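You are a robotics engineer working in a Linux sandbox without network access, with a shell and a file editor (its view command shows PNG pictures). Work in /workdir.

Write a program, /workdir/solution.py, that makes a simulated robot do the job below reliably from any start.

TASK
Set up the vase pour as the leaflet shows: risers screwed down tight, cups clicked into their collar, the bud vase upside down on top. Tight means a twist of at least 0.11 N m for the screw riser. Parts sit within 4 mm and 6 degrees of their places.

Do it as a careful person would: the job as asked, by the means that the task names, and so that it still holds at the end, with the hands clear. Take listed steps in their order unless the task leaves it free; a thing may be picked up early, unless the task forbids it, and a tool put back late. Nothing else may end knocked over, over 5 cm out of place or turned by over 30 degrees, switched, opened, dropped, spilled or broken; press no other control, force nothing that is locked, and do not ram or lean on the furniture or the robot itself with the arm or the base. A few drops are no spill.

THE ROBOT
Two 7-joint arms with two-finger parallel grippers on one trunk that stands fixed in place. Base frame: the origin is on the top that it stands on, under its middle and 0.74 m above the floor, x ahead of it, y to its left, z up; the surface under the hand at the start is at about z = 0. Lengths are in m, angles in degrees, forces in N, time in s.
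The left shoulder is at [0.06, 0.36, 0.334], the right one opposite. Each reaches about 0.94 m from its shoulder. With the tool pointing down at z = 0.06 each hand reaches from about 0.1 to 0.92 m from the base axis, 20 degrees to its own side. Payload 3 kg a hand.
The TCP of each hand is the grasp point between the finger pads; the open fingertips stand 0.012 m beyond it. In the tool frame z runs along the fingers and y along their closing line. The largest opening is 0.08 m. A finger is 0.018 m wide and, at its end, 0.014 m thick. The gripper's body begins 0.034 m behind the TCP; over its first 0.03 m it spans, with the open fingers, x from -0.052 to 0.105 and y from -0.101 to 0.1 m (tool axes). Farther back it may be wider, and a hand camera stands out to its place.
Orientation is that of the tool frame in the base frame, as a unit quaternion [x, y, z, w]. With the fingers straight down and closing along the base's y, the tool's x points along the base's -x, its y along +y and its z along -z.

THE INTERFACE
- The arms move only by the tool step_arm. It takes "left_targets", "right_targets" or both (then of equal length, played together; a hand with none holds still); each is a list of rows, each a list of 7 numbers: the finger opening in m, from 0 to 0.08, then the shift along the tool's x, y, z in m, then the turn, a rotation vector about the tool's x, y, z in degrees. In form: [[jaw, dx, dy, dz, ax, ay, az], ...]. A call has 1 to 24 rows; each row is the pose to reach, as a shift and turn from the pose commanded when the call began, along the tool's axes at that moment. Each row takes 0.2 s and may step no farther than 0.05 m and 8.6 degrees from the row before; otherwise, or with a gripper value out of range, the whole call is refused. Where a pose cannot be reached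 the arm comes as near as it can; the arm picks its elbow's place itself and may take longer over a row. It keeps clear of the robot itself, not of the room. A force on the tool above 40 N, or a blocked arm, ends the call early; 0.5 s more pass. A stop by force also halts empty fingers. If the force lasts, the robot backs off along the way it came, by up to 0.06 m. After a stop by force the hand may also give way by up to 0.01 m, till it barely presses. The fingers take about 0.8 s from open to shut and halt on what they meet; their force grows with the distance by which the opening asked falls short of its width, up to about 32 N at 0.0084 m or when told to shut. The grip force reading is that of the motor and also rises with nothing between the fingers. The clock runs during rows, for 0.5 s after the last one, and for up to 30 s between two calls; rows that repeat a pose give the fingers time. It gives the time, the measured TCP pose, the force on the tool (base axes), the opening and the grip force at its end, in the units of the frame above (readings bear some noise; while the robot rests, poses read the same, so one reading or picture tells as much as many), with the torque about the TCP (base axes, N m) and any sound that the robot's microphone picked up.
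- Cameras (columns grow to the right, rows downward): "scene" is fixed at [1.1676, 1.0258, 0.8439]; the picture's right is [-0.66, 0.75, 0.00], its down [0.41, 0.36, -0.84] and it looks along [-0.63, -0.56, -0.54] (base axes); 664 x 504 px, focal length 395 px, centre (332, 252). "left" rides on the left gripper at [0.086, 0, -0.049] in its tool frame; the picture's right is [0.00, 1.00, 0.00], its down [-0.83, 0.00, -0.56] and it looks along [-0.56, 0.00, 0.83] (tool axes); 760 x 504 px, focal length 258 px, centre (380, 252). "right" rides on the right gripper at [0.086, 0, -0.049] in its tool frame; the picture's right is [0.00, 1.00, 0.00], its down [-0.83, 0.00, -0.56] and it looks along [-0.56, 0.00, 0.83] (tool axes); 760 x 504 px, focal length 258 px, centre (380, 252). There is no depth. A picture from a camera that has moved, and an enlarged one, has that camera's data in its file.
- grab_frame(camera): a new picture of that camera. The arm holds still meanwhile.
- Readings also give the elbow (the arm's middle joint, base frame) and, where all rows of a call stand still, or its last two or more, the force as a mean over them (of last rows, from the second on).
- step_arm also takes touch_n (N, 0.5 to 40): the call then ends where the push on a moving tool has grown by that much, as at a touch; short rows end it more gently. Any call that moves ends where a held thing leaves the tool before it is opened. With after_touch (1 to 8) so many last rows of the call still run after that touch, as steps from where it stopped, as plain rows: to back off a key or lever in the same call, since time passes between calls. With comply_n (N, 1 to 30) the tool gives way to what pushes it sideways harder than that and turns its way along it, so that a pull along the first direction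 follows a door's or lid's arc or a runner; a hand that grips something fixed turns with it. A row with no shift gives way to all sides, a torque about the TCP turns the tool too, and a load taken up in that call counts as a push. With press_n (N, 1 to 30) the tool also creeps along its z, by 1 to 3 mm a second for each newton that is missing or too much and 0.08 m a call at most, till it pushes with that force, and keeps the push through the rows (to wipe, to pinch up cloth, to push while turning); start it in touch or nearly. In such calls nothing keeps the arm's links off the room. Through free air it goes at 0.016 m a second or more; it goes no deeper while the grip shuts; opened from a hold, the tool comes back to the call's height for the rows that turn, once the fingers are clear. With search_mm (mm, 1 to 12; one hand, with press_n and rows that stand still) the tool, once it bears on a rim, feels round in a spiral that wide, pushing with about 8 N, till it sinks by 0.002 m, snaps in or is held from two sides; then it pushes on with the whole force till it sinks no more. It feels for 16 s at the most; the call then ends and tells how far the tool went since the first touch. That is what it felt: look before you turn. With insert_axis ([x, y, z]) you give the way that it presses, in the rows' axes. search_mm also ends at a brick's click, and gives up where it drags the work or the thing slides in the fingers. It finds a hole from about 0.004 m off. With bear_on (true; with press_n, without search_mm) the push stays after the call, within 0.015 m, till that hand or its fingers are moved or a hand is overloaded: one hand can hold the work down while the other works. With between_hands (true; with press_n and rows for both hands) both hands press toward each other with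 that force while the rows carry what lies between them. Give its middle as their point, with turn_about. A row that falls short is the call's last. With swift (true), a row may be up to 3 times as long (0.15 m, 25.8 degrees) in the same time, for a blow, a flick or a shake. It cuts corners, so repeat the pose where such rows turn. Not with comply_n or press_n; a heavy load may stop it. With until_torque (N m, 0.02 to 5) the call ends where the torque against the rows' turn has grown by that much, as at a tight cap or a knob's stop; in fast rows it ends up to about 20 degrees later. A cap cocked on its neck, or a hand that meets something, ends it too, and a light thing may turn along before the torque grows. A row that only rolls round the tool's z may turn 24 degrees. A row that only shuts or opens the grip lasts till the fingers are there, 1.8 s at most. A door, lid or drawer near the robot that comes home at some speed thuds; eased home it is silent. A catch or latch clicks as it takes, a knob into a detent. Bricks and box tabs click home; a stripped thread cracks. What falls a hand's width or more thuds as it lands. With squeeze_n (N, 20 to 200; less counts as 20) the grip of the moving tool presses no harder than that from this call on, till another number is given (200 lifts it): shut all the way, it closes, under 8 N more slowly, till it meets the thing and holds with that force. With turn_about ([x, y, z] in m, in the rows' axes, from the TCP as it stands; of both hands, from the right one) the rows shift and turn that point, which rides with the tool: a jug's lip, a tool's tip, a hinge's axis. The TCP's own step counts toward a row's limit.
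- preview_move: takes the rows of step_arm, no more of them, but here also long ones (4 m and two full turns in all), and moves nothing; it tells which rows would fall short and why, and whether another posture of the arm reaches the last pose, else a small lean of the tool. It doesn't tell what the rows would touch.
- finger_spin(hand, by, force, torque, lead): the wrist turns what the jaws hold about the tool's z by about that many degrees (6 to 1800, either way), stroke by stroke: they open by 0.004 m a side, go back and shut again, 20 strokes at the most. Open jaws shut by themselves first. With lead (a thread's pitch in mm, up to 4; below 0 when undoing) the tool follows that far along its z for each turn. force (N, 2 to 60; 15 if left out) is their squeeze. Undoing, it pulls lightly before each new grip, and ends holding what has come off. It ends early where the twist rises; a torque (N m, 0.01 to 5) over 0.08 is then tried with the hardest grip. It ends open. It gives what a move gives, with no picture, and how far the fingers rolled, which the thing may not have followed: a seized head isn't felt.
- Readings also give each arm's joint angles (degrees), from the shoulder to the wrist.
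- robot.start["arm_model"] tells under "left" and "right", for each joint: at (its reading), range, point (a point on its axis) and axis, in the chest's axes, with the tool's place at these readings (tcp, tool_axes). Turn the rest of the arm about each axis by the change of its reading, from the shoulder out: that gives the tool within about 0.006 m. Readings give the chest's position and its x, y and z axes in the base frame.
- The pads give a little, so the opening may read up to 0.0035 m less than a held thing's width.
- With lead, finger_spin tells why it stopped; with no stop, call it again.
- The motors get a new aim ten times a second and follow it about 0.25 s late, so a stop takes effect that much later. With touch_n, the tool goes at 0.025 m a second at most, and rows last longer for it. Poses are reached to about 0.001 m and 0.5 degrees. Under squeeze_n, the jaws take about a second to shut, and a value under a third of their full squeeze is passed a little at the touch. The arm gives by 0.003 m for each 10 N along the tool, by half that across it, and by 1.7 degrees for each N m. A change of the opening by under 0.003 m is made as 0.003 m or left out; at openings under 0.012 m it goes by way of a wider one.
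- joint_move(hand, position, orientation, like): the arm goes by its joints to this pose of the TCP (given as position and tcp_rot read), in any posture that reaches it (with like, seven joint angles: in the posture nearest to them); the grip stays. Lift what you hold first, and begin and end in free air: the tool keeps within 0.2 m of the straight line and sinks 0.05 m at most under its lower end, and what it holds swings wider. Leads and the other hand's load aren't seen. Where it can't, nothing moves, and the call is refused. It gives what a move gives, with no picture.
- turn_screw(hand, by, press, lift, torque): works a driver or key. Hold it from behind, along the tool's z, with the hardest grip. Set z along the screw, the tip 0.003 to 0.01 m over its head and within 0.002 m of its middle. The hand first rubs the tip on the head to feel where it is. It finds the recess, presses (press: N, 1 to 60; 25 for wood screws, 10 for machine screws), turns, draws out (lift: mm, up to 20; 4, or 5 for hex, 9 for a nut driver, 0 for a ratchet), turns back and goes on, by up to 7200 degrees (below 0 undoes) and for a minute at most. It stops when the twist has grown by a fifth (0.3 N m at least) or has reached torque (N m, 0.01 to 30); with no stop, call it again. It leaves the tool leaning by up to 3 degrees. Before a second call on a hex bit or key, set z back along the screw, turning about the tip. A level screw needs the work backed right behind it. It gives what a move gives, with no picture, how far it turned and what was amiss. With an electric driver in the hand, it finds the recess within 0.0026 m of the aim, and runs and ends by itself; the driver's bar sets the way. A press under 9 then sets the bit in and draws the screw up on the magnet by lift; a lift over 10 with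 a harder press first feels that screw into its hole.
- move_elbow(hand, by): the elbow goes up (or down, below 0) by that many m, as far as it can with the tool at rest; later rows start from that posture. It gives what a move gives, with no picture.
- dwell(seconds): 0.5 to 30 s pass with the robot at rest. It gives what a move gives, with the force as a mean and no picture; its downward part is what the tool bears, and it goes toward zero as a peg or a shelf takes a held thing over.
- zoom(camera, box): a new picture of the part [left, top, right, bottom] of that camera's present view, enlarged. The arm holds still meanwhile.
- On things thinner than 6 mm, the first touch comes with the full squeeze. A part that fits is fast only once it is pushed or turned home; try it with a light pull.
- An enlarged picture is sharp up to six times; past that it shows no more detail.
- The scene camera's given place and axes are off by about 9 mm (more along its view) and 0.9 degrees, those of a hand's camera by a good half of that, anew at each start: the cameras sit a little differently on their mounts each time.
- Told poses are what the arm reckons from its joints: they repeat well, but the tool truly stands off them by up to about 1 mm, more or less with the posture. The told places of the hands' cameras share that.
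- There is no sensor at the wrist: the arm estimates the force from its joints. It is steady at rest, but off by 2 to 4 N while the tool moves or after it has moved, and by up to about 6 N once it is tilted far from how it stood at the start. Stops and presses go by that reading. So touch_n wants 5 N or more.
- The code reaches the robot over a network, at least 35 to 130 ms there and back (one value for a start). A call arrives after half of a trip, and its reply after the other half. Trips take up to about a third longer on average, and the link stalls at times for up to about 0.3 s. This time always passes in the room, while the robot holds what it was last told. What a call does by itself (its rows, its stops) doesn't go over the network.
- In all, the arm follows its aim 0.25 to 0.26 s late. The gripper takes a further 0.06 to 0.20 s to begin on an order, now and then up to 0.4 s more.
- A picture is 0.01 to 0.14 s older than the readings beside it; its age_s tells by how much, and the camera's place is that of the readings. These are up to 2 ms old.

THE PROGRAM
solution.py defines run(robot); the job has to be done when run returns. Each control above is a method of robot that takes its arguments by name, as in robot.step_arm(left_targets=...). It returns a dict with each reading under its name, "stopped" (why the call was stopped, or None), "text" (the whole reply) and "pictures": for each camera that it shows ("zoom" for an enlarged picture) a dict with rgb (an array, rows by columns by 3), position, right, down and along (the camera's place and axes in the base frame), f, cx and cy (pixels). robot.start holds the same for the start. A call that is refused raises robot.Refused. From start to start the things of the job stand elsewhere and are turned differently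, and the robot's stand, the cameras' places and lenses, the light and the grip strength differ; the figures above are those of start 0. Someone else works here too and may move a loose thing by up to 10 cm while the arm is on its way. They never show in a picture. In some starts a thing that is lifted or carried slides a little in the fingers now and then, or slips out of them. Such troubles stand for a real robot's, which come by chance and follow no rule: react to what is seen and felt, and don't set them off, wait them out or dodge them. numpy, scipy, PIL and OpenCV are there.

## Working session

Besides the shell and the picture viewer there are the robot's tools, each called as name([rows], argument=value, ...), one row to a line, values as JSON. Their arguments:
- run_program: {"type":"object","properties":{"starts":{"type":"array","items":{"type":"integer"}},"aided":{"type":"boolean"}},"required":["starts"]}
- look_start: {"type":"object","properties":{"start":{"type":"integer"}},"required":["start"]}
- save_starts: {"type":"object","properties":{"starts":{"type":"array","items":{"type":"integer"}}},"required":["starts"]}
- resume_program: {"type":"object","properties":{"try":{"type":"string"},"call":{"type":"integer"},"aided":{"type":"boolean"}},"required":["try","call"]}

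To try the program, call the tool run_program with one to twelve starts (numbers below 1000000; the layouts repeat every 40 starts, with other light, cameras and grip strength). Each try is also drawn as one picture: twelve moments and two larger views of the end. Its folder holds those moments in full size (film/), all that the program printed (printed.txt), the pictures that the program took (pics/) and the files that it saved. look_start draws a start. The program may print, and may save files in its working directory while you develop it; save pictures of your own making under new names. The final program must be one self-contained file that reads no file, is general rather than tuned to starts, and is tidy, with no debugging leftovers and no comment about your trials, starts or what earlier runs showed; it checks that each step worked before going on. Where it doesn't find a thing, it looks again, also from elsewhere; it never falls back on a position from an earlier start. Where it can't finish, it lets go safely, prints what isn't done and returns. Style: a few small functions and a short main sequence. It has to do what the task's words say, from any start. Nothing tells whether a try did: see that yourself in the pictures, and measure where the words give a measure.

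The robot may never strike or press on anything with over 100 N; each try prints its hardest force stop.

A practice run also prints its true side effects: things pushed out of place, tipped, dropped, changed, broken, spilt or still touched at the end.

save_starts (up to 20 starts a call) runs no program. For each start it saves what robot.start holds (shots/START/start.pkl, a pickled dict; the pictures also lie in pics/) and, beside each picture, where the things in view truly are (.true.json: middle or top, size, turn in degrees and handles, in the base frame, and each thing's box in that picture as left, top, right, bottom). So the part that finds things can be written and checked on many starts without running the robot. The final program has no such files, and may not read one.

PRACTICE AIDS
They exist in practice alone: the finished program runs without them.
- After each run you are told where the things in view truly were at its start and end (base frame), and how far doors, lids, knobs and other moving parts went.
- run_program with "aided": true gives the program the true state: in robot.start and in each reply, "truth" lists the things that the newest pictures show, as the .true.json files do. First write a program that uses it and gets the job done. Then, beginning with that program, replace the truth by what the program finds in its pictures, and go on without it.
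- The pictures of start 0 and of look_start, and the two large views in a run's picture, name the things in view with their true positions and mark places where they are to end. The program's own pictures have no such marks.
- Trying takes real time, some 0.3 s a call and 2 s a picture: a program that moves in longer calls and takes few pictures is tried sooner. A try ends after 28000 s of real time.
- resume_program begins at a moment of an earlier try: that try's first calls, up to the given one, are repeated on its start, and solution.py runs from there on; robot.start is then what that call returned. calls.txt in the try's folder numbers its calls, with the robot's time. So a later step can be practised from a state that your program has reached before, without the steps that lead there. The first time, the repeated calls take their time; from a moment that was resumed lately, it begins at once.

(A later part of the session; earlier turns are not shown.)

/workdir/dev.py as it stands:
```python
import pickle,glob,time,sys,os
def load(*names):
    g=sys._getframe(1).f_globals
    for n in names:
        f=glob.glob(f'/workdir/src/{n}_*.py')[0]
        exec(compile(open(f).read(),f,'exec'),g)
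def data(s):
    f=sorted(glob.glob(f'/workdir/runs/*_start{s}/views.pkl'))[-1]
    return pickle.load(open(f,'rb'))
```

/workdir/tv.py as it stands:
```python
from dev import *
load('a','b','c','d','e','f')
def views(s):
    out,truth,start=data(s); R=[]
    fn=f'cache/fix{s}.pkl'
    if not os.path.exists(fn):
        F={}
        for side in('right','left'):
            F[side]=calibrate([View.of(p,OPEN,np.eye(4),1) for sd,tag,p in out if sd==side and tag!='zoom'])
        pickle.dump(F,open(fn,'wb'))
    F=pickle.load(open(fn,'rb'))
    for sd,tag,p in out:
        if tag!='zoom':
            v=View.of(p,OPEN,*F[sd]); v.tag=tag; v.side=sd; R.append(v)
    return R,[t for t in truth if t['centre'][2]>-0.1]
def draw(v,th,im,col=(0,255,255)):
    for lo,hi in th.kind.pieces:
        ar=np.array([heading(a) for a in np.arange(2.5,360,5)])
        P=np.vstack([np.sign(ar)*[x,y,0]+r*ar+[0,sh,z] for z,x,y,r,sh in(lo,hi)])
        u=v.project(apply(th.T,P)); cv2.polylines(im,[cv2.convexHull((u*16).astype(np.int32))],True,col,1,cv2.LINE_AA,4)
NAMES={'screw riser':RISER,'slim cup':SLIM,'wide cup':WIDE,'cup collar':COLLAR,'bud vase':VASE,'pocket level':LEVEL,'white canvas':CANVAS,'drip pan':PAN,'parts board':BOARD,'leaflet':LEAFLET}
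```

```bash
cd /workdir; cat src/f_world.py src/g_arm.py
```

```text
# ---------------------------------------------------------------- room to move

def rod(a, b, radius):
    """A row of balls, each as x, y, z and radius."""
    return np.linspace([*a, radius], [*b, radius], 2 + int(np.linalg.norm(np.subtract(a, b)) / radius))


def beads(points, radius):
    return np.column_stack([points, np.full(len(points), radius)])


PALM = np.vstack([rod((x, -y, z), (x, y, z), radius) for x, y, z, radius in (
    (0, 0.078, -0.068, 0.036), (0.011, 0.092, -0.046, 0.014), (-0.011, 0.092, -0.046, 0.014),
    (-0.044, 0.01, -0.05, 0.013), (-0.04, 0.01, -0.072, 0.019), (0.08, 0.008, -0.071, 0.029),
    (0.045, 0.005, -0.09, 0.026), (0.012, 0.068, -0.137, 0.032), (-0.012, 0.068, -0.137, 0.032),
    (0, 0, -0.135, 0.05), (0, 0, -0.175, 0.052), (0, 0, -0.235, 0.062))])
# The forearm from the wrist on: along its own axis, and along the wrist's axis, to which side it bulges.
FOREARM = np.array([[-back, aside] for back, bulge in ((0, 0.075), (0.06, 0.07), (0.12, 0.06), (0.18, 0.05), (0.24, 0.02))
                    for aside in (0, bulge)] + [[-0.3, 0]])
ARM_RADIUS = 0.085


def hand_balls(jaw, held=None):
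    """Balls in the tool frame that cover the hand and what it holds."""
    spots = np.array(list(product((-1, 0, 1), (-1, 1), (-1, 1))))
    fingers = np.vstack([middle + spots * half for middle, half in finger_boxes(jaw)])
    return np.vstack([PALM, beads(fingers, 0.001), beads(held.skin if held else np.zeros((0, 3)), 0)])


def carried(balls, poses):
    """Balls of a moving frame at each of its poses."""
    points = balls[:, :3] @ poses[:, :3, :3].transpose(0, 2, 1) + poses[:, None, :3, 3]
    return np.concatenate([points, np.broadcast_to(balls[:, 3:], (*points.shape[:2], 1))], 2)


def arm_balls(chain, postures, hand):
    """Balls that cover hand, wrist and forearm in each posture."""
    poses, joints, directions = chain.forward(postures)
    mirrored = np.sign(chain.axes[4] @ (chain.points[5] - chain.points[3]))
    centres = np.concatenate([joints[:, 5:6] + mirrored * FOREARM @ directions[:, 4:6], joints[:, 3:4]], 1)
    return np.concatenate([carried(hand, poses), np.insert(centres, 3, ARM_RADIUS, 2)], 1)


def gap_between(a, b):
    """For two sets of balls, or two equally long series of them, how far they stay apart."""
    apart = np.linalg.norm(a[..., :, None, :3] - b[..., None, :, :3], axis=-1)
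    return (apart - a[..., :, None, 3] - b[..., None, :, 3]).min((-1, -2))


PAN_PIECES = [cuboid((0, 0, -0.007), (0.25, 0.2, 0.006)),
              *(cuboid((side * 0.126, 0, 0), (0.022, 0.218, 0.02)) for side in (-1, 1)),
              *(cuboid((0, side * 0.0985, 0), (0.273, 0.022, 0.02)) for side in (-1, 1)),
              *(post(stud - Z * 0.01, 0.006, STUD_TIP) for stud in STUDS)]


class Scene:
    """What is known of the desk: furniture that stays, the pan, the parts built on it and the loose ones."""

    def __init__(self):
        self.fixed, self.boards, self.built, self.loose = [], [], [], []
        self.pan, self.desk, self.cleared, self.setbacks = None, None, np.zeros(3), 0

    def part(self, kind):
        """The pan, or what was last built in of a kind, if anything."""
        return {thing.kind: thing for thing in [self.pan, *self.built]}.get(kind)

    def count(self, kind):
        return sum(thing.kind is kind for thing in self.built)

    def whims(self, count):
        """Chance costs that make the same plan less likely after each setback."""
        return np.random.uniform(0, 0.4 * min(self.setbacks, 3), count)

    def obstacles(self):
        pan = [Thing(piece.kind, self.pan.T @ piece.T) for piece in PAN_PIECES] if self.pan else []
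        return [*self.fixed, *self.boards, *pan, *self.built, *self.loose]

    def give(self, thing):
        """How far the hand may brush a thing aside; after several setbacks, light ones that lie about yield a little."""
        lies_about = thing.kind in (RISER, SLIM, COLLAR, LEVEL) and thing.middle[2] < 0.035 and thing in self.loose
        return lies_about * 0.003 * np.clip(self.setbacks - 2, 0, 3)

    def gaps(self, balls, without=()):
        """For each set of balls, how far it stays from the desk and from each obstacle (told up to 0.05 m)."""
        points, radii = balls[..., :3], balls[..., 3]
        gaps = [(points[..., 2] - radii).min(-1)]
        for thing in self.obstacles():
            if thing not in without:
                local = apply(inverse(thing.T), points)
                near = (np.abs(local) - thing.kind.half).max(-1) < radii + 0.05
                gap = np.full(radii.shape, 0.05)
                gap[near] = thing.kind.distance(local[near]) - radii[near] + self.give(thing)
                gaps.append(gap.min(-1))
        return np.minimum(np.stack(gaps, -1), 0.05)

    def risk(self, balls, without=()):
        """For each set of balls, a cost that grows as things come close and is infinite where they touch."""
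        gaps = self.gaps(balls, without)
        return np.where(gaps.min(-1) > 0, np.exp(-np.abs(gaps) / 0.005).sum(-1), np.inf)

    def drop(self, thing):
        """How far a thing is above the desk, a board, the pan's floor or the canvas; below 0 if sunk in."""
        skin, floor = thing.skin, 0
        for other in self.obstacles():
            if other.kind in (BOARD, CANVAS, PAN_PIECES[0].kind) and other.middle[2] < thing.middle[2] - 0.005:
                over = (np.abs(apply(inverse(other.T), skin)) < other.kind.half)[:, :2].all(1)
                floor = np.maximum(floor, over * (other.middle[2] + other.kind.half[2]))
        return (skin[:, 2] - floor).min()

    def doubt(self, thing):
        """A cost for a pose in which a thing floats or is sunk."""
        on_stud = self.pan and min(flat_gap(thing.middle, stud) for stud in apply(self.pan.T, STUDS)) < 0.006
        return 0.25 * (thing.axis[2] < 0.9) if on_stud else np.clip(40 * (abs(self.drop(thing)) - 0.003), 0, 0.25)

    def move_pan(self, T):
        for thing in self.built:
            thing.T = T @ inverse(self.pan.T) @ thing.T
        self.pan.T = T

    def free_spots(self, thing, radius, liking, count=6):
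        """Level places with room around them where a thing of that radius can be put down, the best liked first."""
        spots = floor_grid((0.3, 0.76), (-0.52, 0.53), 0, 0.015).reshape(-1, 3)
        spots = spots[[cv2.pointPolygonTest(self.desk, tuple(spot[:2]), True) > 0.05 + radius for spot in spots]]
        for board in self.boards:
            inside = (np.abs(apply(inverse(board.T), spots)) - board.kind.half)[:, :2].max(1)
            spots[inside < 0, 2] = board.kind.height
            spots = spots[np.abs(inside) > radius + 0.005]
        others = [other for other in self.obstacles() if other is not thing and other not in self.boards]
        room = np.min([np.minimum(other.distance(spots + Z * 0.015) - 0.05 * (other.kind is CANVAS),
                                  other.distance(spots + Z * 0.25) - 0.09) for other in others], 0) - radius
        cramped = np.maximum(0.44 - np.hypot(spots[:, 0] - 0.06, np.abs(spots[:, 1]) - 0.36), 0)
        score = np.where(room > 0.012, np.minimum(room, 0.09), -1) + liking(spots) - 0.6 * cramped
        best = []
        while len(best) < count and score.max() > -1:
            best.append(spots[score.argmax()])
            score[np.linalg.norm(spots - best[-1], axis=1) < 0.07] = -1
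        return best


# ---------------------------------------------------------------- the arms

DETOURS = [np.radians([turn_in, -lift, 0, bend, 0, wrist, 0]) for lift, bend, wrist, turn_in in sorted(
    product((0, 12, 25, 45), (0, 20, -20), (0, 35), (0, 15, -15)), key=np.linalg.norm)]
BACK_OFF, LIFT = 0.06, 0.03
LEVELS = (0, 0.075, 0.09, 0.11, 0.135, 0.16, 0.195, 0.23, 0.28, 0.33, 0.38)


class Arm:
    """One arm with its hand and camera; held is the thing in the fingers, posed in the tool frame, and grasp a view of it."""

    def __init__(self, robot, side, scene):
        self.robot, self.side, self.scene, self.chain = robot, side, scene, Chain(robot.start, side)
        self.mirror = np.array([1, 1 if side == "right" else -1, 1])
        self.fix, self.gain, self.jaw = np.eye(4), np.ones(3), OPEN
        self.held = self.grasp = self.other = None
        self.read(robot.start)

    def read(self, reply):
        side = self.side
        self.T = pose(reply[f"{side}_position"], Rotation.from_quat(reply[f"{side}_tcp_rot"]).as_matrix())
        self.q, self.width = np.radians(reply[f"{side}_joint angles"]), reply[f"{side}_width"]
        if self.held and self.width < 0.5 * self.held.kind.half[1]:
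            name, self.held = self.held.kind.name, None
            raise Trouble(f"the {name} is no longer in the fingers")

    def call(self, control, **arguments):
        try:
            reply = getattr(self.robot, control)(**arguments)
        except self.robot.Refused as refusal:
            raise Refusal(f"{control} was refused: {refusal}") from None
        self.read(reply)
        return reply

    def rows(self, poses, start=None):
        moves = [inverse(self.T if start is None else start) @ T for T in poses]
        rows = [[self.jaw, *T[:3, 3], *Rotation.from_matrix(T[:3, :3]).as_rotvec(degrees=True)] for T in moves]
        return {f"{self.side}_targets": np.array(rows).tolist()}

    def set_jaw(self, jaw, **options):
        if jaw != self.jaw or options:
            self.jaw = jaw
            self.call("step_arm", **self.rows([self.T] * 2), **options)

    def slide(self, goal, step=0.025, **options):
        """Moves the tool toward goal in a straight line, gently if it holds something; tells whether nothing stopped it."""
        poses = line(self.T, goal, min(step, 0.012), 5) if self.held else line(self.T, goal, step, 7)
        return not any(self.call("step_arm", **self.rows(poses[k:k + 24]), **options)["stopped"]
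                       for k in range(0, len(poses), 24))

    def move(self, goal, **options):
        """A slide that has to arrive."""
        if np.abs(goal - self.T).max() > 0.0005:
            if not self.slide(goal, **options) or np.linalg.norm((goal - self.T)[:3, 3]) > 0.005:
                raise Trouble(f"the {self.side} hand was held up")

    def sink(self, goal):
        """Feels its way toward goal till the tool is held up; tells whether that happened."""
        while True:
            before = self.T
            if self.slide(goal, step=0.002, touch_n=5):
                return False
            if np.linalg.norm((self.T - before)[:3, 3]) < 0.0015:
                return True

    def is_clear(self, postures, balls, margin=0.0, without=()):
        return self.scene.gaps(arm_balls(self.chain, postures, balls), without).min() > margin

    def keeps_off(self, postures, balls, margin):
        """Whether the arm keeps a gap of margin, less only near the ends, when it passes through postures."""
        balls = arm_balls(self.chain, postures, balls)
        other = arm_balls(self.other.chain, self.other.q[None], PALM[::3])
        gaps, tips = np.column_stack([self.scene.gaps(balls), gap_between(balls, other)]), balls[:, len(PALM), :3]
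        need = [gaps[end] - 0.2 * np.abs(gaps[end]) - 0.0005 + 0.15 * np.linalg.norm(tips - tips[end], axis=1)[:, None]
                for end in (0, -1)]
        return np.all(gaps >= np.minimum(np.minimum(*need), margin))

    def way(self, posture, T, shift):
        """The postures on a straight way from T, or None."""
        return self.chain.follow(posture, [T, *line(T, shifted(T, shift), 0.015, 7)])

    def can_leave(self, posture, T, exits, balls, margin=0.0, without=()):
        ways = (self.way(posture, T, shift) for shift in exits)
        return all(way is not None and self.is_clear(way, balls, margin, without) for way in ways)

    def posture(self, T, balls, exits=(Z * 0.01,), margin=0.0, without=()):
        """A posture that reaches T and can leave it by each of the shifts in exits, or None."""
        return next((q for q in self.chain.postures(T) if self.can_leave(q, T, exits, balls, margin, without)), None)

    def swing(self, posture):
        """Goes to a posture by the joints, in pieces that bow little, so as to keep to the way that was checked."""
        between, size = (self.q + posture) / 2, np.abs(posture - self.q)
        middle, end = self.chain.forward(np.array([between, posture]))[0]
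        bow = (middle - (self.T + end) / 2)[:3, 3]
        if size[:6].max() < 1.2 and np.linalg.norm(bow) < 0.1 and middle[2, 3] > min(self.T[2, 3], end[2, 3]) - 0.025:
            try:
                if self.call("joint_move", hand=self.side, position=end[:3, 3].tolist(), like=np.degrees(posture).tolist(),
                             orientation=Rotation.from_matrix(end[:3, :3]).as_quat().tolist())["stopped"]:
                    raise Trouble(f"the {self.side} arm was held up")
                return
            except Refusal:
                if size.max() < 0.2:
                    raise
        self.swing(between)
        self.swing(posture)

    def glide(self, goal, exits=()):
        """Goes to goal by the lowest straight way after which the exits stay open; tells whether there is one."""
        balls = hand_balls(self.width, self.held)
        for level in LEVELS:
            postures = self.chain.follow(self.q, [self.T, *arch(self.T, goal, level, 0.02, 6)])
            if postures is not None and self.chain.room(postures[-1]) > 10 and self.keeps_off(postures, balls, 0.016):
                if self.can_leave(postures[-1], goal, exits, balls[:0]):
                    for stop in (raised(self.T, level), raised(goal, level), goal):
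                        self.move(stop)
                    return True
        return False

    def travel(self, goal, posture):
        """Swings to goal, rising and sinking at the ends and bending its way as far as the things between ask for."""
        balls, ends = hand_balls(self.width, self.held), []
        for level in LEVELS[:1] + LEVELS[3::2]:
            rise, sink = (Z * max(level - T[2, 3], 0) for T in (self.T, goal))
            up, down = self.way(self.q, self.T, rise), self.way(posture, goal, sink)
            if up is not None and down is not None and self.keeps_off(up, balls, 0) and self.is_clear(down, balls):
                ends.append((rise, sink, up[-1], down[-1]))
        for detour, (rise, sink, first, last) in product(DETOURS, ends):
            stops = [first, (first + last) / 2 + detour, last] if detour.any() else [first, last]
            postures = np.vstack([np.linspace(a, b, 4 + int(np.abs(a - b).max() / 0.07)) for a, b in zip(stops, stops[1:])])
            room = self.chain.room(postures)
            if room.min() > min(7, room[0], room[-1]) - 1 and self.keeps_off(postures, balls, 0.03):
                self.move(shifted(self.T, rise))
                for stop in stops[1:]:
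                    self.swing(stop)
                return self.move(goal) if sink.any() else None
        if not self.glide(goal):
            raise Trouble(f"no free way for the {self.side} arm")

    def approach(self, T, posture, shift):
        """Goes to where a straight move back along shift ends at T; what is held is carried low and evenly."""
        if not (self.held and self.glide(shifted(T, shift), (-shift, -shift - BACK_OFF * T[:3, 2]))):
            self.travel(shifted(T, shift), self.way(posture, T, shift)[-1])

    def retreat(self, shifts):
        """Moves by the first of the shifts that leaves room, or else by the one that leaves the most."""
        balls, options = hand_balls(self.width, self.held), []
        for shift in shifts:
            way = self.way(self.q, self.T, shift)
            if way is not None:
                options.append((min(self.scene.gaps(arm_balls(self.chain, way[1:], balls)).min(), 0), shift))
        if options:
            self.move(shifted(self.T, max(options, key=lambda option: option[0])[1]), step=0.015)

    def park(self):
        """Makes room for the other arm."""
        if self.T[1, 3] * self.mirror[1] > -0.39 or self.T[2, 3] < 0.3:
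            for x, y in product((0.42, 0.52), (-0.46, -0.4)):
                rest = pose(self.mirror * (x, y, 0.34), downward(0))
                if (posture := self.posture(rest, PALM)) is not None:
                    return self.travel(rest, posture)

    def look(self):
        picture = self.robot.grab_frame(camera=self.side)["pictures"][self.side]
        return View.of(picture, self.width, self.fix, self.gain)

    def look_from(self, tools):
        """A view from each of the tool poses that can be reached."""
        self.set_jaw(OPEN)
        views = []
        for T in tools:
            posture = self.posture(T, hand_balls(OPEN), margin=0.03)
            if posture is not None:
                self.travel(T, posture)
                views.append(self.look())
        return views

    def inspect(self, thing):
        """Two close views of a thing, from either side."""
        heights = max(0.2, 1.8 * thing.kind.reach) + np.array([0, 0.06, 0.13])
        outward = bearing(thing.middle - self.chain.points[0]) + (0, 20, -20)[self.scene.setbacks % 3]
        for height, aside, yaw, back in product(heights, (0, 0.5, -0.5), outward + np.array([0, 40, -40]), (0.1, 0.5, -0.2)):
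            eyes = [thing.middle + height * (Z + turn(Z, yaw) @ (-back, aside + side, 0)) for side in (-0.55, 0.55)]
            tools = [eye_pose(eye, yaw, 22 - 50 * back) for eye in eyes]
            if all(self.posture(T, hand_balls(OPEN), margin=0.03) is not None for T in tools):
                return self.look_from(tools)
        raise Trouble(f"no place to see the {thing.kind.name} from")


def arm_for(arms, point):
    """The arm on the side of point, with the other one parked."""
    arm = arms[int(point[1] > 0.1)]
    arm.other.park()
    return arm


def move_together(arms, paths, **options):
    """Plays a path for each arm, each beginning at the arm's present aim; tells whether nothing stopped them."""
    for k in range(1, len(paths[0]), 24):
        rows = [arm.rows(path[k:k + 24], path[k - 1]) for arm, path in zip(arms, paths)]
        reply = arms[0].call("step_arm", **rows[0], **rows[1], **options)
        arms[1].read(reply)
        if reply["stopped"]:
            return False
    return True
```

```bash
cd /workdir; cat src/e_see.py src/h_survey.py
```

```text
# ---------------------------------------------------------------- finding things in pictures

def outline(views, paint):
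    """Rays through the outlines of a paint's patches: eye, direction, outward normal and angular length of each."""
    found = [np.zeros((0, 10))]
    for view in views:
        inside = cv2.erode(view.clear, np.ones((7, 7)), borderValue=0)
        for contour in cv2.findContours(view.masks[paint], cv2.RETR_LIST, cv2.CHAIN_APPROX_NONE)[0]:
            pixels = contour[:, 0]
            if len(pixels) > 30:
                chord = unit(np.roll(pixels, -3, 0) - np.roll(pixels, 3, 0))
                edge = pixels + 0.45 * chord[:, ::-1] * [-1, 1]
                rays = view.rays(edge)
                normals = unit(np.cross(rays, view.rays(edge + chord)))
                table = np.column_stack([np.tile(view.eye, (len(rays), 1)), rays, normals, np.full(len(rays), 1 / view.f)])
                found.append(table[inside[pixels[:, 1], pixels[:, 0]] > 0])
    return np.vstack(found)


def rays_near(thing, rays, most):
    off = np.linalg.norm(np.cross(thing.middle - rays[:, :3], rays[:, 3:6]), axis=1)
    near = rays[off < thing.kind.reach + 0.015]
    stride = 1 + len(near) // most
    return near[::stride] * np.r_[np.ones(9), stride]


def grazes(thing, rays):
    """For outline rays: their nearest point to the thing, and their gap to it (large if it faces away)."""
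    eyes, directions, normals = rays[:, :3], rays[:, 3:6], rays[:, 6:9]
    points = eyes + directions * np.sum((thing.middle - eyes) * directions, 1, keepdims=True)
    for span, count in ((1, 21), (0.1, 7), (0.025, 7)):
        along = points[:, None] + directions[:, None] * np.linspace(-span, span, count)[:, None] * thing.kind.reach
        gaps = thing.distance(along)
        points = along[np.arange(len(rays)), gaps.argmin(1)]
    facing = thing.distance(points + 0.004 * normals) - thing.distance(points - 0.004 * normals) > 0.002
    return points, np.where(facing, gaps.min(1), 1)


def fit(thing, rays, free=ANY_MOTION, scales=(8, 6, 4, 3, 2, 1.5, 1, 1)):
    """A copy of a thing, moved by the motions in free till the outline rays graze it."""
    for scale in np.array(scales) / 1000:
        near = rays_near(thing, rays, 400 if scale > 0.0015 else 1200)
        points, gaps = grazes(thing, near)
        J = np.hstack([near[:, 6:9], np.cross(points - thing.middle, near[:, 6:9])])
        weights = 1 / (1 + (gaps / scale) ** 2) ** 2
        damping = np.diag([1, 1, 1] + [thing.kind.reach ** 2] * 3) / 2
        v = free.T @ np.linalg.solve(free @ (J.T * weights @ J + damping) @ free.T, free @ (J.T @ (weights * gaps)))
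        thing = Thing(thing.kind, pose(thing.middle + v[:3], nudge(v)[:3, :3] @ thing.T[:3, :3]))
    return thing


def support(thing, views, rays):
    """The share of a thing's outline that the views bear out."""
    expected = 0.05
    for view in views:
        hull = cv2.convexHull(view.project(thing.skin).astype(np.int32))
        expected += np.sum(cv2.polylines(np.zeros_like(view.clear), [hull], True, 1) & view.clear) / view.f
    near = rays_near(thing, rays, 2000)
    return np.sum(near[:, 9] * np.exp(-(grazes(thing, near)[1] / (0.0014 + 0.006 * thing.kind.reach)) ** 2)) / expected


def best_fit(kind, starts, views, rays, free, doubt=lambda thing: 0):
    """The best of the fits from several starting poses, and its support; doubt counts against a fit."""
    fits = [fit(Thing(kind, T), rays, free) for T in starts]
    return max(((thing, support(thing, views, rays)) for thing in fits), key=lambda pair: pair[1] - doubt(pair[0]))


def settled(thing):
    """The nearest pose in which a thing would stand or lie on level ground."""
    kind, up = thing.kind, thing.T[2, :3]
    if kind.round and abs(up[2]) < 0.7:
        rests = [unit(unit(up * (X + Y)) + Z * slope) for slope in np.arange(-0.2, 0.2, 0.004)]
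        rest = max(rests, key=lambda rest: (kind.skin @ rest).min())
    else:
        rest = max([X, Y, Z, -X, -Y, -Z], key=lambda rest: rest @ up)
    return thing.T @ pose(rot=turn(np.cross(rest, up), angle(rest, up)))


def refit(thing, views, doubt=None):
    """A thing fitted anew, resting level if that suits the views, and its support; in doubt also the other way round."""
    kind, rays = thing.kind, outline(views, thing.kind.paint)
    if doubt and kind.round:
        best, backing = best_fit(kind, [thing.T, thing.T @ FLIP], views, rays, ANY_MOTION,
                                 lambda fitted: doubt(fitted) + 0.04 * (fitted.axis @ thing.axis < 0))
    else:
        best, backing = best_fit(kind, [thing.T], views, rays, ANY_MOTION)
    level, level_backing = best_fit(kind, [settled(best)], views, rays, LEVEL_MOTION)
    return (level, level_backing) if level_backing > (0.85 if kind.round else 0.94) * backing else (best, backing)


def lacks_vial(level, views):
    """Whether the views look at the face of the level that is taken for its top, and no vial shows there."""
    face = apply(level.T, floor_grid((-0.012, 0.013), (-0.003, 0.004), LEVEL.height / 2, 0.003))
    facing = [view for view in views if angle(view.eye - level.middle, level.axis) < 70]
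    return facing and all(view.sample(view.masks["yellow"], face).mean() < 0.1 for view in facing)


def occupied(views, paint, points):
    """How surely each point lies in something of this paint; a view in which other parts hide it has no say."""
    votes, voters = 0, 0
    for view in views:
        others = view.coloured | view.masks["grey"] * (paint == "board")
        votes = votes + view.sample(view.clear & view.masks[paint], points).astype(np.float32)
        voters = voters + view.sample(view.clear & (view.masks[paint] | 1 - others), points).astype(np.float32)
    return np.where(voters >= 2, (votes / np.maximum(voters, 1)) ** 3, 0.3)


def vacated(thing, view):
    """Whether the bare ground shows where a thing should be."""
    bare = view.clear & (view.masks["wood"] | view.masks["grey"]) & 1 - (view.coloured | view.masks[thing.kind.paint])
    return view.sample(bare, apply(thing.T, 0.7 * thing.kind.skin)).mean() > 0.2


def rested(kind, rot, spot):
    """The pose in which a thing that is turned by rot just touches the ground at the height of spot."""
    return pose(spot - Z * (kind.skin @ rot[2]).min(), rot)


def resting_turns(kind):
    if kind.round:
        return [axes(Z), axes(-Z)][:1 if kind is RISER else 2] + [axes(heading(a)) for a in range(0, 360, 20)]
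    yaws = range(-135, -44, 5) if kind is LEAFLET else range(0, 180, 6)
    return [turn(Z, a) @ axes(up).T for a in yaws for up in ((Z, Y, X) if kind is LEVEL else (Z,))]


def search(kind, count, views, known=(), ground=0.0, free=FLAT_MOTION, least=0.4, doubt=lambda thing: 0):
    """Finds up to count things of a kind anywhere on the desk, apart from the known ones."""
    z = ground + min(0.016, 1.4 * kind.half.min())
    grid = floor_grid((0.05, 0.9), (-0.72, 0.72), z, 0.003)
    span = 0.003 * (int(kind.reach / 0.003) + 4)
    patch = floor_grid((-span, span + 0.001), (-span, span + 0.001), z, 0.003)
    taken, rays = occupied(views, kind.paint, grid), outline(views, kind.paint)
    rests, scores, found = [rested(kind, rot, Z * ground) for rot in resting_turns(kind)], [], []
    for thing in known:
        taken[(thing.kind.paint == kind.paint) & (thing.distance(grid + Z * (thing.middle[2] - z)) < 0)] = 0
    for T in rests:
        gap = Thing(kind, T).distance(patch)
        core, halo = gap < 0, (gap > 0.003) & (gap < 0.012)
        scores.append(cv2.filter2D(taken, -1, core / core.sum() - 0.6 * halo / halo.sum(), borderType=cv2.BORDER_CONSTANT))
    scores = np.array(scores)
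    for thing in known:
        scores[:, thing.distance(grid) < 0] = 0
    for _ in range(count + 6):
        _, row, col = np.unravel_index(scores.argmax(), scores.shape)
        window = np.s_[max(row - 4, 0):row + 5, max(col - 4, 0):col + 5]
        local = scores[(slice(None), *window)].reshape(len(rests), -1)
        if len(found) == count or local.max() < 0.15:
            break
        starts = [shifted(rests[k], grid[window].reshape(-1, 3)[local[k].argmax()] * [1, 1, 0])
                  for k in np.argsort(-local.max(1))[:10] if local[k].max() > 0.7 * local.max()]
        best, backing = best_fit(kind, starts, views, rays, free, doubt)
        scores[:, np.linalg.norm(grid - grid[row, col], axis=2) < max(0.015, 0.25 * kind.reach)] = 0
        apart = all(thing.distance(best.middle) > 0.4 * kind.half.min() for thing in [*known, *found])
        if backing - doubt(best) > least and apart:
            found.append(best)
            scores[:, best.distance(grid) < 0.004] = 0
    return found


# ---------------------------------------------------------------- watching what is held

SLIDES = np.array([pose((x / 1000, 0, z / 1000), turn(Y, a))
                   for x, z, a in product(range(-14, 15), range(-14, 15), range(-21, 22, 3))])
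LONG_SLIDE = 0.025  # How far a thing is taken to have sunk if none of the slides matches.


def creases(thing, view):
    """Points on the rims and flanks of a thing that a view shows, and the way in which each edge runs."""
    around, found = np.array([heading(a) for a in range(0, 360, 9)]), []
    for piece in thing.kind.pieces:
        rims = [apply(thing.T, np.clip(around * 1.7, -1, 1) * (x, y, 0) + r * around + z * Z) for z, x, y, r, _ in piece]
        hull = np.vstack(rims)[cv2.convexHull(np.float32(view.project(np.vstack(rims))), returnPoints=False)[:, 0]]
        for loop in (*rims, hull):
            found += [np.linspace((a, b - a), (b, b - a), 1 + int(np.linalg.norm(b - a) / 0.003), endpoint=False)
                      for a, b in zip(loop, np.roll(loop, 1, 0)) if loop is not hull or abs((b - a) @ thing.axis) > 0.001]
    points, tangents = np.vstack(found).transpose(1, 0, 2)
    sight = points + np.multiply.outer((0.002, 0.005, 0.01, 0.02, 0.04), unit(view.eye - points))
    shown = (thing.distance(sight).min(0) > -0.0004) | (thing.kind is VASE)
    return points[shown], tangents[shown]


def edge_strength(view, points, slopes):
    """For sets of points, how plainly the view shows an edge through each that has its slope (in eighths of a half turn)."""
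    image = np.log(cv2.GaussianBlur(view.rgb.astype(np.float32), (0, 0), 1.2) + 15)
    gradient = np.stack([cv2.Sobel(image, -1, *order, scale=1 / 8) for order in ((1, 0), (0, 1))], -1)
    strength = np.zeros(points.shape[:2])
    for slope in set(slopes):
        along, across = np.abs(gradient @ np.float32(turn(Z, 22.5 * slope)[:2, :2])).max(2).transpose(2, 0, 1)
        edges = np.where(view.clear, 1 - 1 / (1 + 25 * np.maximum(across - along, 0)), np.float32(0.1))
        strength[:, slopes == slope] = view.sample(cv2.GaussianBlur(edges, (0, 0), 1.2), points[:, slopes == slope])
    return strength


def slide_between(held, before, after):
    """How a thing has slid between the pads from one view to the next, and by how far; all in the tool frame."""
    down = -(after.told @ inverse(MOUNT))[2, :3]
    before, after = replace(before, told=MOUNT), replace(after, told=MOUNT)
    points, tangents = creases(held, before)
    slopes = np.round(bearing((before.project(points + 0.01 * tangents) - before.project(points)).T) / 22.5) % 8
    beside = points + np.multiply.outer(np.linspace(-0.0025, 0.0025, 21), unit(np.cross(tangents, points - before.eye)))
    strength = edge_strength(before, beside, slopes)
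    points, weights = beside[strength.argmax(0), np.arange(len(points))], strength.max(0) ** 2
    moved = carried(beads(points, 0), SLIDES)[..., :3]
    distances = np.linalg.norm(moved - points, axis=2).mean(1)
    matches = edge_strength(after, moved, slopes) @ weights / weights.sum()
    best = np.argmax(matches - 28 * distances)
    if matches[best] < 0.5 * np.average(strength.max(0), weights=weights):
        return pose(LONG_SLIDE * down * (X + Z)), LONG_SLIDE
    return SLIDES[best], distances[best]


# ---------------------------------------------------------------- looking over the desk

# Eye, yaw and pitch of the right hand's views; the left hand takes their mirror images.
CROSSING_VIEWS = [((0.56, 0.01, 0.3), 200, 30), ((0.51, 0.09, 0.29), 110, 52), ((0.44, -0.17, 0.3), 60, 0),
                  ((0.52, 0, 0.3), -40, 30), ((0.48, -0.05, 0.36), 0, 25)]
SURVEY_VIEWS = [((0.42, -0.2, 0.4), 0, 22), ((0.62, -0.14, 0.37), 20, 28), ((0.62, -0.44, 0.37), 0, 28),
                ((0.42, -0.44, 0.39), 0, 22)]
STANDPOINTS = [(0, 0, 0), (-0.06, 0.07, 0.05), (0.07, 0.03, -0.03)]
PARTS = {CANVAS: 1, WIDE: 1, VASE: 1, SLIM: 1, RISER: 4, COLLAR: 1, LEVEL: 1}
TEAL_STAIN = np.array([-0.063, 0.013, -0.004])


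def tour(arms, side, stations, shift=(0, 0, 0)):
    arm = arms[side]
    arm.other.park()
    return arm.look_from([eye_pose(arm.mirror * np.add(eye, shift), arm.mirror[1] * yaw, pitch)
                          for eye, yaw, pitch in stations])


def first_look(arms, shift):
    """Calibrates both hand cameras; gives each one's survey views, and the crossing views of both."""
    sides, crossing = [], []
    for side, arm in enumerate(arms):
        close, wide = tour(arms, side, CROSSING_VIEWS, shift), tour(arms, side, SURVEY_VIEWS, shift)
        arm.fix, arm.gain = calibrate(close + wide)
        sides.append([replace(view, fix=arm.fix, gain=arm.gain) for view in wide])
        crossing += [replace(view, fix=arm.fix, gain=arm.gain) for view in close]
    return sides, crossing


def find_pan(views):
    """The pan, with its x axis pointing away from the teal stain, as in the leaflet."""
    for pan in search(PAN, 1, views):
        stain = TEAL_STAIN + floor_grid((-0.012, 0.012), (-0.012, 0.012), 0, 0.002)
        return Thing(PAN, max((pan.T, pan.T @ pose(rot=turn(Z, 180))),
                              key=lambda T: occupied(views, "teal", apply(T, stain)).sum()))
    raise Trouble("the pan is not in sight")


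def blobs(mask, grid, least):
    """The flat coordinates of the cells of each connected patch that has least cells or more."""
    count, labels = cv2.connectedComponents(cv2.morphologyEx(mask.astype(np.uint8), cv2.MORPH_OPEN, np.ones((2, 2))))
    return [np.float32(grid[labels == k, :2]) for k in range(1, count) if np.sum(labels == k) >= least]


def map_room(scene, views, crossing):
    """Notes the pan, the desk's outline, the boards and all that must not be touched."""
    pan = find_pan(views)
    known = search(CANVAS, 1, views, [pan], 0.036, ANY_MOTION)
    leaflet = search(LEAFLET, 1, views + crossing, [pan, *known], least=0.35)
    boards = search(BOARD, 2, views, least=0.2)
    grid = floor_grid((0.1, 0.95), (-0.85, 0.7), 0.002, 0.01)
    wood = blobs(occupied(views, "wood", grid) > 0.4, grid, 200)
    if not (known and leaflet and wood and len(boards) == 2):
        raise Trouble("the canvas, the leaflet or a parts board is not in sight")
    desk = cv2.convexHull(np.vstack(wood))
    (_, wall), (front, left) = desk[:, 0].min(0), desk[:, 0].max(0)
    strange = np.min([thing.distance(grid + Z * 0.02) for thing in [pan, *known, *leaflet]], 0) > 0.045
    strange &= (grid[..., 0] < front - 0.02) & (grid[..., 1] > wall + 0.02) & (grid[..., 1] < left - 0.2)
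    cloth = occupied(views, "grey", grid + Z * 0.02) - occupied(views, "blue", grid + Z * 0.02) > 0.6
    heaps = blobs(cloth & strange, grid, 60)
    scene.fixed = [*leaflet, cuboid((0.5, wall - 0.035, 0.5), (1.4, 0.1, 1)),
                   cuboid((0, 0, -0.02), (0.15, 0.1, 0.049), known[0].T),
                   *(post(np.array([0.05, y, 0]), 0.11, 0.14) for y in (-0.36, 0.36)),
                   *(cuboid((0, 0, 0.085), (*size, 0.17), pose((*middle, 0), turn(Z, yaw)))
                     for middle, size, yaw in map(cv2.minAreaRect, heaps))]
    scene.pan, scene.boards, scene.desk = pan, boards, desk


def find_parts(scene, sides):
    """Searches the desk, the pan and the canvas for the parts that are missing."""
    for kind, count in PARTS.items():
        near, far = sides[::-1] if kind in (CANVAS, WIDE, VASE) else sides
        furniture = [thing for thing in scene.fixed if kind is not CANVAS or thing.kind is LEAFLET]
        for views, ground in product((near, far), (0.036, 0.047, 0.012) if kind is CANVAS else (0.006, 0.064)):
            known = scene.built + scene.loose
            missing = count - sum(thing.kind is kind for thing in known)
            if missing > 0:
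                found = search(kind, missing, views, known + furniture, ground, ANY_MOTION, doubt=scene.doubt)
                scene.loose += [thing for thing in found if cv2.pointPolygonTest(scene.desk, tuple(thing.middle[:2]), True) > -0.03]


def recognise(scene, sides):
    """The loose things that still show where they were noted; a built part that has left its place is loose again."""
    found = []
    for thing in scene.loose + scene.built[len(STUDS):]:
        views = sides[int(thing.middle[1] > 0.05)]
        seen, backing = refit(thing, views)
        if thing in scene.built:
            if sum(vacated(thing, view) for view in views) < 2 and (backing < 0.5 or flat_gap(seen.middle, thing.middle) < 0.008):
                continue
            scene.built.remove(thing)
        if backing > 0.5:
            found.append(seen)
    return found


def survey(arms, scene):
    """Finds the pan and all loose parts, looking again from elsewhere while one is missing."""
    for shift in np.roll(STANDPOINTS, -(scene.setbacks // 2), 0):
        try:
            if scene.pan:
                sides = [tour(arms, side, SURVEY_VIEWS, shift) for side in (0, 1)]
                follow_pan(scene, sides[0] + sides[1])
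            else:
                sides, crossing = first_look(arms, shift)
                map_room(scene, sides[0] + sides[1], crossing)
        except Trouble as trouble:
            print("Looking again:", trouble)
            continue
        scene.loose = recognise(scene, sides)
        find_parts(scene, sides)
        if len(scene.built + scene.loose) == sum(PARTS.values()):
            return
    if not scene.pan:
        raise Trouble("the desk could not be made out")


def follow_pan(scene, views):
    """Notes where the pan is now; what is built on it has gone along."""
    pan, backing = best_fit(PAN, [scene.pan.T], views, outline(views, PAN.paint), FLAT_MOTION)
    if backing < 0.5:
        pan = find_pan(views)
        if pan.T[:3, 0] @ scene.pan.T[:3, 0] < 0:
            pan.T = pan.T @ pose(rot=turn(Z, 180))
    scene.move_pan(pan.T)


def look_closely(arm, thing):
    """Close views of a thing; the things around it must be where they were."""
    views = arm.inspect(thing)
    for other in arm.scene.loose + arm.scene.built[len(STUDS):]:
        if np.linalg.norm(other.middle - thing.middle) < 0.2 and all(vacated(other, view) for view in views):
            raise Trouble(f"the {other.kind.name} has moved")
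    return views


def measure(arm, thing, doubt=None):
    """Looks closely at a thing and notes its pose, and in the same views those of the canvas and pan under it."""
    scene, views = arm.scene, look_closely(arm, thing)
    if thing is scene.pan:
        return follow_pan(scene, views)
    seen, backing = refit(thing, views, doubt)
    twins = [other for other in scene.built if other.kind is thing.kind and other is not thing]
    if backing < 0.4 or any(twin.distance(seen.middle) < 0 for twin in twins):
        scene.loose = [other for other in scene.loose if other is not thing]
        raise Trouble(f"the {thing.kind.name} is not where it was")
    thing.T = seen.T @ FLIP if thing.kind is LEVEL and lacks_vial(seen, views) else seen.T
    canvas = scene.part(CANVAS)
    if canvas and canvas is not thing and flat_gap(thing.middle, canvas.middle) < 0.1:
        for base in (canvas, scene.pan):
            base.T = fit(base, outline(views, base.kind.paint), FLAT_MOTION, (3, 2, 1.5, 1, 1)).T


def locate(arm, thing):
    """Measures a thing that lies about, which may be either way round and must touch the ground."""
    measure(arm, thing, arm.scene.doubt)
    drop = arm.scene.drop(thing)
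    thing.T = shifted(thing.T, -Z * drop * (abs(drop) < 0.004))
    return thing
```

```bash
cd /workdir; cat runs/027_start10/printed.txt | tail -40; ls runs/027_start10 | head -50; wc -l runs/027_start10/log.txt; cat src/x_dev.py; cat pv.py
```

```text
Setback: the right hand was held up
Setback: the slim cup is no longer in the fingers
Setback: the right hand was held up
Setback: the slim cup is no longer in the fingers
Setback: no room to handle the slim cup
Setback: nothing can be moved out of the way
Setback: no room to handle the slim cup
Setback: nothing can be moved out of the way
Setback: no room to handle the slim cup
Not done: slim cup, vase
calls.txt
film
film.png
held_060.pkl
held_065.pkl
held_106.pkl
held_111.pkl
held_153.pkl
held_158.pkl
held_201.pkl
held_206.pkl
held_296.pkl
held_301.pkl
held_345.pkl
held_349.pkl
held_375.pkl
held_380.pkl
held_416.pkl
held_453.pkl
log.txt
pics
printed.txt
solution.py
state_1_call88.pkl
state_2_call134.pkl
state_3_call181.pkl
state_4_call227.pkl
state_5_call280.pkl
state_6_call327.pkl
state_7_call358.pkl
state_8_call400.pkl
state_s_call41.pkl
state_s_call436.pkl
state_s_call465.pkl
state_s_call495.pkl
state_s_call524.pkl
543 runs/027_start10/log.txt


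# ---- development logging
import pickle, time, base64, traceback, builtins
LOGF = open('log.txt', 'w'); DEV = dict(truth=[], clock=0, n=0, views=[], arms=None, k=0)
def log(*a):
    builtins.print('%d|%.0f' % (DEV['n'], DEV['clock']), *a, file=LOGF, flush=True)
def print(*a):
    log('PRINT', *a); builtins.print(*a)
TN = {'riser': 'screw riser', 'slim cup': 'slim cup', 'wide cup': 'wide cup', 'collar': 'cup collar', 'vase': 'bud vase', 'level': 'pocket level', 'canvas': 'white canvas', 'pan': 'drip pan'}
def mm(v): return '[' + ' '.join('%.1f' % (x * 1000) for x in v) + ']'
def truth_of(th):
    T = [t for t in DEV['truth'] if t['name'] == TN.get(th.kind.name)]
    return min(T, key=lambda t: np.linalg.norm(t['centre'] - th.middle)) if T else None
def versus(th):
    s = '%s %s tilt %.1f yaw %.1f' % (th.kind.name, mm(th.middle), angle(th.axis, Z), bearing(th.axis if th.kind.round else th.T[:3, 0]))
    if t := truth_of(th):
        s += ' | err %s tilt %s yaw %s' % (mm(th.middle - t['centre'] + (0.004 * Z if th.kind is PAN else 0)), t['tilt'], t['yaw'])
    return s
def wrapfn(owner, name, after):
    inner = owner[name] if isinstance(owner, dict) else getattr(owner, name)
    def outer(*a, **k):
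        r = inner(*a, **k); after(r, *a, **k); return r
    owner.__setitem__(name, outer) if isinstance(owner, dict) else setattr(owner, name, outer)
class Spy:
    def __init__(s, robot): s.robot = robot; s.start = robot.start; s.Refused = robot.Refused
    def __getattr__(s, name):
        def f(**k):
            try: r = getattr(s.robot, name)(**k)
            except s.Refused as e:
                log('  refused', name, e, k if name == 'joint_move' else ''); raise
            DEV['n'] += 1
            DEV['clock'] = r.get('clock', DEV['clock'])
            if r.get('truth') and name == 'grab_frame': DEV['truth'] = r['truth']
            if name != 'grab_frame':
                sides = [x for x in ('right', 'left') if x + '_targets' in k or k.get('hand') == x]
                extra = [l for l in r['text'].split('\n') if l and not l.startswith(('left_', 'right_', 'chest', 'clock', 'head', 'left joints', 'right joints'))]
                opt = {a: b for a, b in k.items() if a not in ('left_targets', 'right_targets', 'hand', 'position', 'orientation', 'like', 'insert_axis')}
                off = ''
                if name == 'joint_move':
                    d = np.abs(np.array(k['like']) - r[k['hand'] + '_joint angles']).max()
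                    if d > 8: off = 'OFF POSTURE %s vs %s' % (np.round(k['like']), r[k['hand'] + '_joint angles'])
                if any('leant' in l or 'blocked' in l for l in extra): off += ' JOINTS %s %s' % (r['right_joint angles'], r['left_joint angles'])
                extra = [l for l in extra if not l.startswith('stops so far')]
                log('  ', name if not off and not extra else name.replace('joint_', 'j'), opt or '', *('%s %s w%.1f F%s' % (x[0], mm(r[x + '_position']), r[x + '_width'] * 1000, r[x + '_force']) for x in sides), extra or '', off)
            return r
        return f
G = globals()
wrapfn(G, 'refit', lambda r, th, v, d=None: log('refit', versus(r[0]), 'sup %.2f' % r[1], 'moved', mm(r[0].middle - th.middle)))
wrapfn(G, 'plan_pick', lambda r, arm, th, *a: log('plan', arm.side, th.kind.name, 'tool tilt %.0f cam z %.2f pitch %.0f at %s' % (angle((r[1] @ r[0])[:3, 2], -Z), (r[1] @ r[0])[2, 0], angle(r[0][:3, 2], -Z), mm((r[1] @ r[0])[:3, 3]))))
def dump(tag, **k):
    pickle.dump(k, open('%s_%03d.pkl' % (tag, DEV['n']), 'wb'))
def raw(v): return dict(rgb=cv2.imencode('.png', v.rgb)[1], told=v.told, f=v.f, middle=v.middle, jaw=v.jaw, fix=v.fix, gain=v.gain)
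def after_look(view, arm):
    if arm.held:
        DEV['arm'] = arm
        th = Thing(arm.held.kind, arm.T @ arm.held.T); t = truth_of(th)
        view.dev = dict(view=raw(view), tool=arm.T, held=arm.held.T, kind=th.kind.name, truth=t, n=DEV['n'])
wrapfn(Arm, 'look', after_look)
_slide = slide_between
def slide_between(held, before, after):
    arm = DEV['arm']; dump('held', **after.dev, grasp=before.dev)
    S, d = _slide(held, before, after); new = Thing(held.kind, S @ held.T); s = ''
    if after.dev['truth'] and before.dev['truth']:
        a, b = (apply(inverse(v.dev['tool']), v.dev['truth']['centre']) for v in (before, after))
        s = 'TRUE slide %s off %s tilt %s' % (mm(b - a), mm(b - new.middle), after.dev['truth']['tilt'])
    log('hold', held.kind.name, 'd %.1f' % (d * 1000), mm(new.middle - held.middle), 'rot %.0f' % np.degrees(np.arcsin(S[0, 2])), s)
    return S, d
wrapfn(G, 'follow_pan', lambda r, sc, v: log('pan', versus(sc.pan)))
wrapfn(G, 'feel_top', lambda r, *a: log('top at %.1f' % (r * 1000)))
wrapfn(G, 'plan_carry', lambda r, arms, c, p: log('carry', r[1], 'turn %.0f' % wrap(bearing(r[0][:3, 0]) - bearing(c.T[:3, 0])), [(mm((c.T @ g)[:3, 3]), round(angle(g[:3, 2], -Z)), round(float(g[2, 0]), 2)) for g, _ in r[2]]))
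wrapfn(G, 'lay_canvas', lambda r, arms, c, p: log('laid', versus(c), 'place', mm(p[:3, 3])))
wrapfn(G, 'touch_down', lambda r, *a, **k: log('lowered, above goal %.1f' % (r * 1000)))
def after_survey(r, arms, sc):
    log('survey', *('\n     ' + versus(t) for t in [sc.pan, *sc.loose])); save_state(arms, sc, 's')
wrapfn(G, 'survey', after_survey)
def save_state(arms, scene, tag):
    def tt(t): return (t.kind.name, t.T, t.kind.half)
    st = dict(cam=[(a.fix, a.gain) for a in arms], pan=scene.pan.T, desk=scene.desk, **{k: [tt(t) for t in getattr(scene, k)] for k in ('fixed', 'boards', 'built', 'loose')})
    pickle.dump(st, open('state_%s_call%d.pkl' % (tag, DEV['n']), 'wb'))
def load_state(arms, scene, blob):
    st = pickle.loads(base64.b64decode(blob)); K = {k.name: k for k in (*PARTS, PAN, BOARD, LEAFLET)}
    for a, (f, g) in zip(arms, st['cam']): a.fix, a.gain = f, g; a.jaw = OPEN if a.width > 0.078 else a.width
    scene.pan, scene.desk = Thing(PAN, st['pan']), st['desk']
    for k in ('fixed', 'boards', 'built', 'loose'):
        setattr(scene, k, [Thing(K[n], T) if n in K else cuboid((0, 0, 0), 2 * h, T) for n, T, h in st[k]])
class Enough(Exception): pass
_do_next, _run = do_next, run
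def do_next(arms, scene, trouble):
    if STATE and not scene.pan: load_state(arms, scene, STATE)
    if len(scene.built) >= LAST: raise Enough
    log('=== STEP', len(scene.built) + 1, left_to_do(scene)[0].name, 'cpu %.0f' % time.process_time())
    _do_next(arms, scene, trouble); save_state(arms, scene, len(scene.built))
def run(robot):
    try: _run(Spy(robot))
    except Enough: pass
    except Exception:
        log(traceback.format_exc()); raise
    log('END cpu %.0f' % time.process_time())
# helpers: views from a run's saved pictures
from dev import *
load('a','b','c','d','e','f','g','h','i','j','k')
import json
from PIL import Image
exec('def draw'+open('tv.py').read().split('def draw')[1])
KINDS={k.name:k for k in(RISER,SLIM,WIDE,COLLAR,VASE,LEVEL,CANVAS,PAN,BOARD,LEAFLET)}
def state(d): return pickle.load(open(sorted(glob.glob(d+'/state_*'),key=lambda f:int(f.split('call')[-1][:-4]))[0],'rb'))
def pics(d): return sorted((f for f in glob.glob(d+'/pics/*_*.png') if 'scene' not in f and '/000_' not in f),key=lambda f:int(f.split('/')[-1].split('_')[0]))
def view(f,st,jaw=0.08):
    j=json.load(open(f[:-4]+'.json')); j=j.get('camera',j) if isinstance(j.get('camera'),dict) else j
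    j['rgb']=np.array(Image.open(f).convert('RGB')); return View.of(j,jaw,*st['cam'][1 if 'left' in f else 0])
def world(d,step,s):
    st=pickle.load(open(glob.glob(f'{d}/state_{step}_*')[0],'rb')); sc=Scene(); sc.pan,sc.desk=Thing(PAN,st['pan']),st['desk']
    for k in('fixed','boards','built','loose'): setattr(sc,k,[Thing(KINDS[n],T) if n in KINDS else cuboid((0,0,0),2*h,T) for n,T,h in st[k]])
    class R: start=pickle.load(open(f'shots/{s}/start.pkl','rb'))
    arms=[Arm(R,k,sc) for k in('right','left')]; arms[0].other,arms[1].other=arms[::-1]
    return arms,sc
import re
def grabs(d):
    """DEV call number -> picture file"""
    log=open(d+'/log.txt').read(); refused=[int(m) for m in re.findall(r'^(\d+)\|\d+ +REFUSED',log,re.M)]
    calls=[int(l.split()[0]) for l in open(d+'/calls.txt') if 'grab_frame' in l]
    if not any('refused' in l for l in open(d+'/calls.txt')):
        out=[]
        for c in calls:
            for r in refused: c+= c>=r
            out.append(c)
        calls=out
    return dict(zip(calls,pics(d)))
def refits(pat,name=None):
    """close looks: (label, kind, estimate middle, truth middle, true tilt, true yaw, views)"""
    R=[]
    for d in sorted(glob.glob('runs/'+pat)):
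        g=grabs(d); st=state(d); cs=sorted(g)
        for m in re.finditer(r'^(\d+)\|\d+ refit (.*?) \[(.*?)\] tilt (\S+) yaw (\S+) \| err \[(.*?)\] tilt (\S+) yaw (\S+) sup (\S+)',open(d+'/log.txt').read(),re.M):
            if name and m[2]!=name: continue
            n=int(m[1]); est=np.array(m[3].split(),float)/1000; tr=est-np.array(m[6].split(),float)/1000
            cc=[c for c in cs if c<=n][-2:]
            R.append(dict(label=f'{d[5:]}:{n}',kind=KINDS[m[2]],est=est,tilt=float(m[4]),yaw=float(m[5]),truth=tr,ttilt=float(m[7]),tyaw=float(m[8]),sup=float(m[9]),views=[view(g[c],st) for c in cc]))
    return R
```

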